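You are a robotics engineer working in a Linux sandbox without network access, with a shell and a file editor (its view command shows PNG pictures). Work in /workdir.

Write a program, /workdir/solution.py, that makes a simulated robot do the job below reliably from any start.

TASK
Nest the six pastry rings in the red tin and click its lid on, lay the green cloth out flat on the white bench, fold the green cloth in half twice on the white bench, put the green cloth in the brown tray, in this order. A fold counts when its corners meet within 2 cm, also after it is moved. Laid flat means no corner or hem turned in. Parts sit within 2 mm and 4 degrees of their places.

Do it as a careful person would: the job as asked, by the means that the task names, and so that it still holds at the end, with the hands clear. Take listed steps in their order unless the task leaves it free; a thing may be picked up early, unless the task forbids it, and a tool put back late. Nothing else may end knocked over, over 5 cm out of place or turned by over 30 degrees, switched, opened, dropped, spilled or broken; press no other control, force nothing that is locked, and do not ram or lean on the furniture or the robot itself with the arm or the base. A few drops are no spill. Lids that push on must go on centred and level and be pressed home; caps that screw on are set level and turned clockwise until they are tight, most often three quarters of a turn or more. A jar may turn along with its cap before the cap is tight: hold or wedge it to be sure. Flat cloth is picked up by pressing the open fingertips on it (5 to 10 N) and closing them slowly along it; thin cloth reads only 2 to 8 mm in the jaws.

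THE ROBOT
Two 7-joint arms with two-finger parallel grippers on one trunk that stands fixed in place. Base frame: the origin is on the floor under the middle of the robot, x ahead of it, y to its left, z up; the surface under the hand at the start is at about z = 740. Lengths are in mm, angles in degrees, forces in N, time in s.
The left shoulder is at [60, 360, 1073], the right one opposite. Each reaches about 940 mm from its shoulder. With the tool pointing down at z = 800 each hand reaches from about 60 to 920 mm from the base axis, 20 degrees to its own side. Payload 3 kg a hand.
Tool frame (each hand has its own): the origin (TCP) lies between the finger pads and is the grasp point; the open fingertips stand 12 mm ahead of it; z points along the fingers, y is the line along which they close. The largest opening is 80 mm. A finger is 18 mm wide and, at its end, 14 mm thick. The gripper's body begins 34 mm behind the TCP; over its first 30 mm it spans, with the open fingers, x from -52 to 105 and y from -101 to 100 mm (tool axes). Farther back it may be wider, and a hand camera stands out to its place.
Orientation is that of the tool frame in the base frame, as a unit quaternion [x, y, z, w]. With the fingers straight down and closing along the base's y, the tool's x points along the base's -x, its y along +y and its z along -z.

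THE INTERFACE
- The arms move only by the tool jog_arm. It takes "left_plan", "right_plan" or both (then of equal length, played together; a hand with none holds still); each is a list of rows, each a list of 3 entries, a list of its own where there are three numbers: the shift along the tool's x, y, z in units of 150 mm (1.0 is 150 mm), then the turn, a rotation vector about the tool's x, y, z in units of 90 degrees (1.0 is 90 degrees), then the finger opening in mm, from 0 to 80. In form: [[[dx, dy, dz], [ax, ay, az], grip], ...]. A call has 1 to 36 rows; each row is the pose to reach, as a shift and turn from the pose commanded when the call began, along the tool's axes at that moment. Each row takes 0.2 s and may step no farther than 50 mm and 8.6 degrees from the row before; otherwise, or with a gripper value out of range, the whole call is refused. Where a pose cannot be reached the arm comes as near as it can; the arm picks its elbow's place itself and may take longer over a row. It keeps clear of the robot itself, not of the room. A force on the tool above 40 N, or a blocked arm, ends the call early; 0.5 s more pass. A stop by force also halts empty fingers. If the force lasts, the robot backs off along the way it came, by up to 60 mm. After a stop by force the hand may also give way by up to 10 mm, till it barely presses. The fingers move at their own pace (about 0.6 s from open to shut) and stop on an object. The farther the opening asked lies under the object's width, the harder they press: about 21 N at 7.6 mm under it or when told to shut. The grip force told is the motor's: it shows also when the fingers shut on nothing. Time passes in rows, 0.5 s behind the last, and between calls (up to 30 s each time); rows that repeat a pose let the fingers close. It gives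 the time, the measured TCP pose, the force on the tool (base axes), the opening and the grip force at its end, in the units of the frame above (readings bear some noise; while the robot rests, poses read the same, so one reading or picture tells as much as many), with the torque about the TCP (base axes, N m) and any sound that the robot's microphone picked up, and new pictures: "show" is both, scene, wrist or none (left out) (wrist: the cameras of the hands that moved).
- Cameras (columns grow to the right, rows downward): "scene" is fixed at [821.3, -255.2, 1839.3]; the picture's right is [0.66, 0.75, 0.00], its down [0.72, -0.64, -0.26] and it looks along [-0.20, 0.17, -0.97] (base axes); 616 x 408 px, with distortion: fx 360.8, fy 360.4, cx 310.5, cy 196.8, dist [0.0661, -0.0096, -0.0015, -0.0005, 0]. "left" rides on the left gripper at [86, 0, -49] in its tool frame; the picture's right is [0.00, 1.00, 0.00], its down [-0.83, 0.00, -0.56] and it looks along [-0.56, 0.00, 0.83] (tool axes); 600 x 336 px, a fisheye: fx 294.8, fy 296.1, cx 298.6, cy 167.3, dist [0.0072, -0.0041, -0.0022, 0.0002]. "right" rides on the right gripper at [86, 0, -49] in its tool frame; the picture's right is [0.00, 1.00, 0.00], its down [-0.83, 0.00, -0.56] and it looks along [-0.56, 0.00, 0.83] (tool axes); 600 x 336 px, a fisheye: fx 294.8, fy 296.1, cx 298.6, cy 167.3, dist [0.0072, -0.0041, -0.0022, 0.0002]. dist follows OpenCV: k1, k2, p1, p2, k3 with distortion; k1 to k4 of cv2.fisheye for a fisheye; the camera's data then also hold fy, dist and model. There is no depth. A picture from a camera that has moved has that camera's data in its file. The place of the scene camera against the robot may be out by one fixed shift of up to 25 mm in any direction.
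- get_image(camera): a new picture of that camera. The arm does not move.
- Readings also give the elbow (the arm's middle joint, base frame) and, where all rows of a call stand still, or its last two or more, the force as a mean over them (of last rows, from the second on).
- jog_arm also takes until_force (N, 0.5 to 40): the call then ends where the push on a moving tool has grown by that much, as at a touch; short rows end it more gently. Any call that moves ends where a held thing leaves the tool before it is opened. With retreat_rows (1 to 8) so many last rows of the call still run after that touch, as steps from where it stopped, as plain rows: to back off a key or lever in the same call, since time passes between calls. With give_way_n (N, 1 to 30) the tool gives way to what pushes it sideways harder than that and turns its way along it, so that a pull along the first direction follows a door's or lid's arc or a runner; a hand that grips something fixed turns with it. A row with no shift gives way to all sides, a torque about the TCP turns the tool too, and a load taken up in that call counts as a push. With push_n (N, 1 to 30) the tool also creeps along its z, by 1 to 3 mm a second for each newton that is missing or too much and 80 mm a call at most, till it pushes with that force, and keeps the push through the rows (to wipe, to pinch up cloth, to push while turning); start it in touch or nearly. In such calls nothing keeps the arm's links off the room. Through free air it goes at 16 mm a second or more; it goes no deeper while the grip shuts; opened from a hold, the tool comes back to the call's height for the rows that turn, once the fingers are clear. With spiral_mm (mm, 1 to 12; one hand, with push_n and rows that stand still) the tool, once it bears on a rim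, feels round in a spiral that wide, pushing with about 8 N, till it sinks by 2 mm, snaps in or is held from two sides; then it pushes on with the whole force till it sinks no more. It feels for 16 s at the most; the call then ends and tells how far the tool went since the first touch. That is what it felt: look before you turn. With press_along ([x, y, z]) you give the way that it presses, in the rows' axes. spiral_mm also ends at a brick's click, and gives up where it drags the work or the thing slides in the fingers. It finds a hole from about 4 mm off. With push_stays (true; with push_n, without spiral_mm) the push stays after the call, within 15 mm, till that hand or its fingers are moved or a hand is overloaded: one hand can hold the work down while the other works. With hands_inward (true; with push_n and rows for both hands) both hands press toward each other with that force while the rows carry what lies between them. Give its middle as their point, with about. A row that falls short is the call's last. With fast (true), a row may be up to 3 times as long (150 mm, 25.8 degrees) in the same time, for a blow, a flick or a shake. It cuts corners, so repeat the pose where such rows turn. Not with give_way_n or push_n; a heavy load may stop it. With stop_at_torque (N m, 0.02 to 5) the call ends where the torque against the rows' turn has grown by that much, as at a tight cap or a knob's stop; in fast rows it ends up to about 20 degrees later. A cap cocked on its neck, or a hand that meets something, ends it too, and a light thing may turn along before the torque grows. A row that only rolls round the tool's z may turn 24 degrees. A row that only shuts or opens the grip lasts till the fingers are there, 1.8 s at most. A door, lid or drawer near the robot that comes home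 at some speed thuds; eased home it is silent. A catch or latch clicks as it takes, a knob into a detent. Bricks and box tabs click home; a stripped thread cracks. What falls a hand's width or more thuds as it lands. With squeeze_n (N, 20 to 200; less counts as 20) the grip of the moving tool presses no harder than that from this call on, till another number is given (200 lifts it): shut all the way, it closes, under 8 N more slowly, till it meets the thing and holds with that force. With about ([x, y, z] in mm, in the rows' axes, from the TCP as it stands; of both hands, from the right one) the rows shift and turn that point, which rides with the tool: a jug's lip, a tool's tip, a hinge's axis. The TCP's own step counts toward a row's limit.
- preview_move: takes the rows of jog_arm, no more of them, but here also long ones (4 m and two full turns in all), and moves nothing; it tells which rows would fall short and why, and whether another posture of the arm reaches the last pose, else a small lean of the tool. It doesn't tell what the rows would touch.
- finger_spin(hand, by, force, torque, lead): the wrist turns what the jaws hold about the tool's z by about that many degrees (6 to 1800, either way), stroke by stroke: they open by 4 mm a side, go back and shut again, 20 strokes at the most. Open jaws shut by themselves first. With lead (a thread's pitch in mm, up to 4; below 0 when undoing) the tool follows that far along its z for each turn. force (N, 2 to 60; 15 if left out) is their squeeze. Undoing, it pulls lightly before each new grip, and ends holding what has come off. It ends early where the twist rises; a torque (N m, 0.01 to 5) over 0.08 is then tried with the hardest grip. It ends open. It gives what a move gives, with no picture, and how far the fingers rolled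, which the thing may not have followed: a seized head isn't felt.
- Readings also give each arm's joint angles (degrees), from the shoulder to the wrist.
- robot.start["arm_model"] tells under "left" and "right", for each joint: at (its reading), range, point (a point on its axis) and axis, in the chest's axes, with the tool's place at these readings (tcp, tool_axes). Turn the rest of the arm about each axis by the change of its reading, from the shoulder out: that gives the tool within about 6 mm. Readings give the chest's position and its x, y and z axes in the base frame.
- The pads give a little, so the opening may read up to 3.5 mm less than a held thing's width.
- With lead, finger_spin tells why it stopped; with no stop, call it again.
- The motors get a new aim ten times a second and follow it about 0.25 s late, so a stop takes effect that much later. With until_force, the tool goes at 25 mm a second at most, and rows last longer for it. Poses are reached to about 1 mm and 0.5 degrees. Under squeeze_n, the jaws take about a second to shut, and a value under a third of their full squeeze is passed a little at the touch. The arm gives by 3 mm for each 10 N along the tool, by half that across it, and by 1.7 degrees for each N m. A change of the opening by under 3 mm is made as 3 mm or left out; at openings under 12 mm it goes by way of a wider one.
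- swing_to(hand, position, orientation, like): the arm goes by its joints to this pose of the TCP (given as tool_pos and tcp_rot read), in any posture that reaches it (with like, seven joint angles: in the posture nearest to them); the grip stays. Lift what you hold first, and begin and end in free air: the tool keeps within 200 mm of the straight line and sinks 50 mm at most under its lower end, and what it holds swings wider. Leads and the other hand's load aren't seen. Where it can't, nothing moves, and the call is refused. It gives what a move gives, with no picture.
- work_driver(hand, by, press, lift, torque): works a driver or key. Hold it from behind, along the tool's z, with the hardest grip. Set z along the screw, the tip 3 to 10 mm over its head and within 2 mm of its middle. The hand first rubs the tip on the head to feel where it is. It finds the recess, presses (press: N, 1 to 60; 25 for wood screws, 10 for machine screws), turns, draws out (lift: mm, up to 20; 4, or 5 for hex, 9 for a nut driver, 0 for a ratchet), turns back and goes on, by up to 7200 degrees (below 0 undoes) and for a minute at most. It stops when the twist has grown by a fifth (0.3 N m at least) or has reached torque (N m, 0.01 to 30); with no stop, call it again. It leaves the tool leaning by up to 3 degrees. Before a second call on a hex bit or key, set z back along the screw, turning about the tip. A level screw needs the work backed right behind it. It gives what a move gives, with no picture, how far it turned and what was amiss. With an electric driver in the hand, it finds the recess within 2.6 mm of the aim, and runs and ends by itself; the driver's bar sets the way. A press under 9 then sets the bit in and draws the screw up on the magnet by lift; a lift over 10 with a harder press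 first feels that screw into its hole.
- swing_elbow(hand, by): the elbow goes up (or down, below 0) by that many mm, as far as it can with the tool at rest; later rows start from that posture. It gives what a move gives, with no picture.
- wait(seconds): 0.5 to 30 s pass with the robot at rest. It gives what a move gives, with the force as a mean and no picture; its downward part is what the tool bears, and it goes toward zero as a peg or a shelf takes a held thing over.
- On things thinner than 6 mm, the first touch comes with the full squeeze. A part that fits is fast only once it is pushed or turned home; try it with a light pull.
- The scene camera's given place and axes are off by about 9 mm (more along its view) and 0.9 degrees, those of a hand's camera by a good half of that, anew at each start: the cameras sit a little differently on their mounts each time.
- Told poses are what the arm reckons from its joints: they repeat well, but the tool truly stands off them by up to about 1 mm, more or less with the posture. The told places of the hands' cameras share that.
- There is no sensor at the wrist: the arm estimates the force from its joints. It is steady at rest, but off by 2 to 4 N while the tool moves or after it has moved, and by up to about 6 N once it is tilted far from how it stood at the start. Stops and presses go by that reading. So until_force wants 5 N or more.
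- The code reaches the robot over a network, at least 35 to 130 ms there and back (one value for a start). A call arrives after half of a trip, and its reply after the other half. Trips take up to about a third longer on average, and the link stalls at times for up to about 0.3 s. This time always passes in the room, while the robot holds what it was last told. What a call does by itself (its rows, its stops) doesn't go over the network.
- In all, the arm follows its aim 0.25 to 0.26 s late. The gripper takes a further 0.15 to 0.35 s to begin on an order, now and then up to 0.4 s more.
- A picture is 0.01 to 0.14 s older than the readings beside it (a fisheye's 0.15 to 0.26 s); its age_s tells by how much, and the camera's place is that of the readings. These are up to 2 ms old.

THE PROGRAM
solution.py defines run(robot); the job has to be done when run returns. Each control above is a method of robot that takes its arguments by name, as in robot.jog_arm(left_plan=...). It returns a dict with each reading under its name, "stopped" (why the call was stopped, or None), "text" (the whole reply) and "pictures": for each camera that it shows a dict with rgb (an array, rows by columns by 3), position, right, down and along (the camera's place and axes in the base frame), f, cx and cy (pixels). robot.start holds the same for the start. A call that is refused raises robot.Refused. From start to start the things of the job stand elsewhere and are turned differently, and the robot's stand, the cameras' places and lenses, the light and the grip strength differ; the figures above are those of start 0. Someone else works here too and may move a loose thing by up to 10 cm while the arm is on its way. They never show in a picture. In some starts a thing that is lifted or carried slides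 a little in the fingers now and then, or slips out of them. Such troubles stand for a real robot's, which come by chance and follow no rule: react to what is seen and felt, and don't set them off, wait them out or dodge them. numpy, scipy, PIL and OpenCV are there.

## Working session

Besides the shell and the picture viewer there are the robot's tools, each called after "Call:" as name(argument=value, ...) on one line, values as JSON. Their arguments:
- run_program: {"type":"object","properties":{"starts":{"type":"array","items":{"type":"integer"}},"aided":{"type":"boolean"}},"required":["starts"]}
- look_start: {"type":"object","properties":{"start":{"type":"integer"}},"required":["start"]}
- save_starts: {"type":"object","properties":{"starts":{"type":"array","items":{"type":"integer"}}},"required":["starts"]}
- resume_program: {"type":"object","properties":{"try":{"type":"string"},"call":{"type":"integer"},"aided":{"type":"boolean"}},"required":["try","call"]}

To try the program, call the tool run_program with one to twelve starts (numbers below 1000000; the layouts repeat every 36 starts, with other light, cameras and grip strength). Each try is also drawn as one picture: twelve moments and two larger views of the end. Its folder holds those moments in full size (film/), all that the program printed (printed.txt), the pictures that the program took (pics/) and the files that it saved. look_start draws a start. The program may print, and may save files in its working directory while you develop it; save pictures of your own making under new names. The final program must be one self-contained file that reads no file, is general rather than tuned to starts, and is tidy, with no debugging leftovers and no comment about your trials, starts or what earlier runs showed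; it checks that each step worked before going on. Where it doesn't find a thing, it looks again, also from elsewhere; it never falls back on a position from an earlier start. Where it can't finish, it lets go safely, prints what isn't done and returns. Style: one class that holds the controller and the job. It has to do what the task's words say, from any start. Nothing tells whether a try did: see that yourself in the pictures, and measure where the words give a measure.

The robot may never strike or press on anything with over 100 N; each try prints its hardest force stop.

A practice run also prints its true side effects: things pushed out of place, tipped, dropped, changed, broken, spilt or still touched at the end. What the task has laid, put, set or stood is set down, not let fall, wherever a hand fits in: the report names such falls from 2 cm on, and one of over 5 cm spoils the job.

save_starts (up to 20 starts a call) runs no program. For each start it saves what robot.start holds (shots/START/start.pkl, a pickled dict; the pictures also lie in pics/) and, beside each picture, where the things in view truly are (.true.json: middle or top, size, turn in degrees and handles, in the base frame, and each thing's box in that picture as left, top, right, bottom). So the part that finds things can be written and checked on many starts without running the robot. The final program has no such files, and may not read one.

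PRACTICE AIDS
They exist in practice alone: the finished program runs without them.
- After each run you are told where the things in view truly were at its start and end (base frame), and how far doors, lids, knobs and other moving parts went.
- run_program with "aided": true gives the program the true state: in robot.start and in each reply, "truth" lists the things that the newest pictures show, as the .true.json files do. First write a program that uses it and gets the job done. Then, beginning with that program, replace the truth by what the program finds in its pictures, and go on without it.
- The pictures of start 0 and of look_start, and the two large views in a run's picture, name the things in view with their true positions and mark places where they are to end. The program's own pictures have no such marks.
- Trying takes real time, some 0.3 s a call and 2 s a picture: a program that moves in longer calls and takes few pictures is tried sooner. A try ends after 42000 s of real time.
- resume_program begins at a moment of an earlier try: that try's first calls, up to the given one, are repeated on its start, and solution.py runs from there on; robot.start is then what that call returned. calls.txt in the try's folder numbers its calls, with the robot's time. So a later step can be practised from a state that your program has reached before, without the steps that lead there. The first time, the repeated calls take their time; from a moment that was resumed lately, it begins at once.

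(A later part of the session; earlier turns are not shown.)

View /workdir/view/a.png

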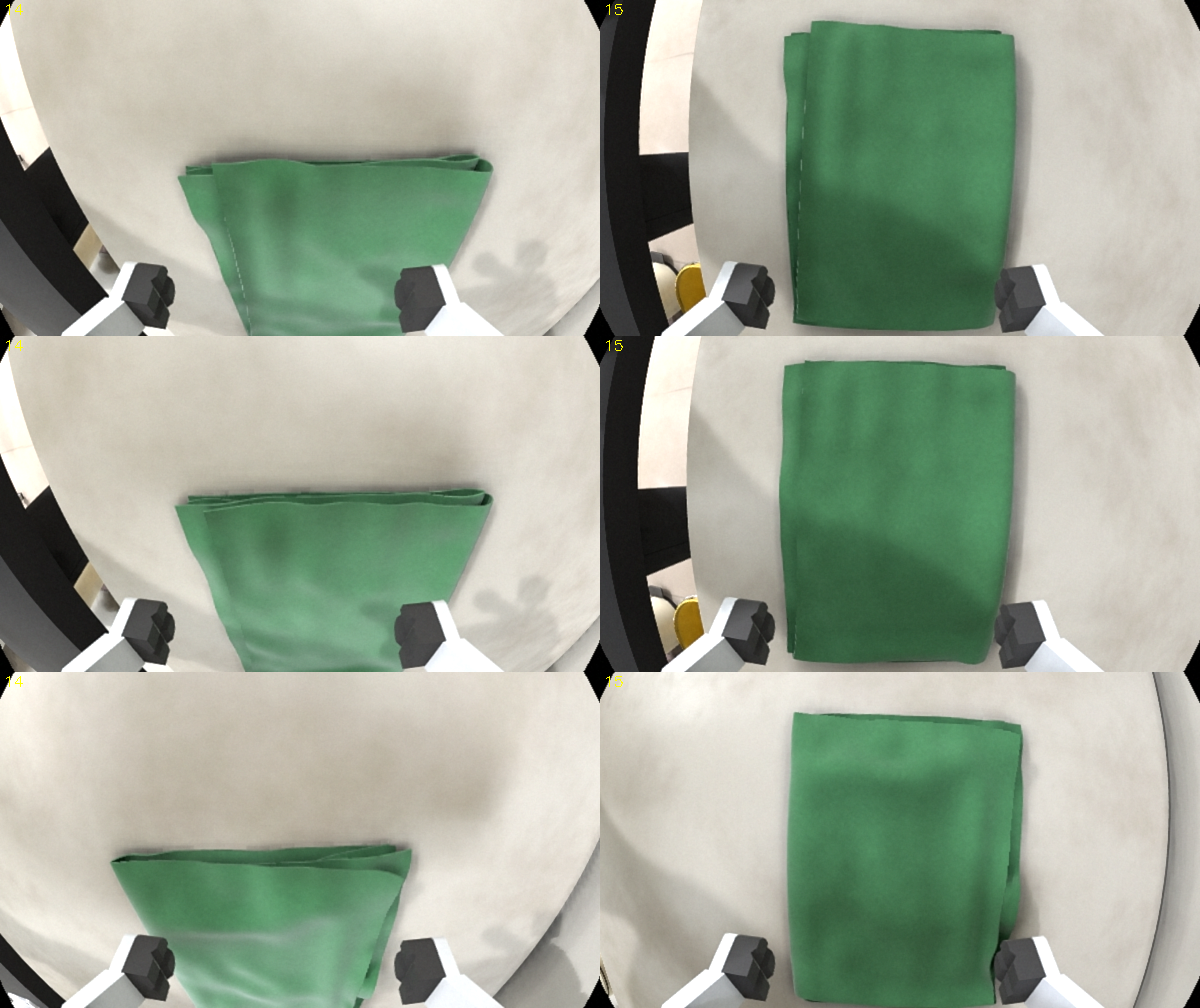

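```bash
cd /workdir && ls && wc -l src/*.py dev/*.py && cat build.sh
```

```text
__pycache__
build.sh
dev
dump.py
mb.py
mm.py
mont.py
mv.py
mz.py
mz2.py
pics
pk.py
runs
shots
sl.py
solution.py
src
start0
view
   448 src/10_head.py
   252 src/20_cloth_vision.py
   167 src/30_control.py
   429 src/40_rings.py
    92 src/50_room.py
   346 src/60_cloth.py
   113 src/70_fold.py
    61 dev/base.py
    17 dev/bite.py
    22 dev/c1.py
    24 dev/c2.py
    61 dev/c3.py
     8 dev/c4.py
    19 dev/c5.py
     6 dev/c6.py
    12 dev/c7.py
   106 dev/cd.py
    33 dev/chain.py
    14 dev/cl.py
    45 dev/dev.py
    23 dev/e1.py
    28 dev/e2.py
    13 dev/e3.py
    10 dev/e4.py
    45 dev/f1.py
    29 dev/kin.py
    31 dev/mock.py
    16 dev/off.py
    15 dev/p1.py
    28 dev/p2.py
     2 dev/r4.py
    16 dev/s1.py
    12 dev/t1.py
    25 dev/t10.py
    15 dev/t11.py
    26 dev/t12.py
    29 dev/t2.py
    39 dev/t3.py
    22 dev/t4.py
    16 dev/t5.py
    25 dev/t6.py
    20 dev/t7.py
    11 dev/t8.py
    23 dev/t9.py
    33 dev/y0.py
    24 dev/y1.py
     8 dev/y2.py
     8 dev/y3.py
    17 dev/y4.py
    50 dev/z0.py
     9 dev/z1.py
    10 dev/z2.py
    20 dev/z3.py
    27 dev/z4.py
  3000 total
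#!/bin/bash
cd /workdir
if [ -n "$1" ]; then cat src/[1-8]*.py dev/dev.py "$@" > solution.py; else cat src/*.py > solution.py; fi
python3 -m py_compile solution.py && date
```

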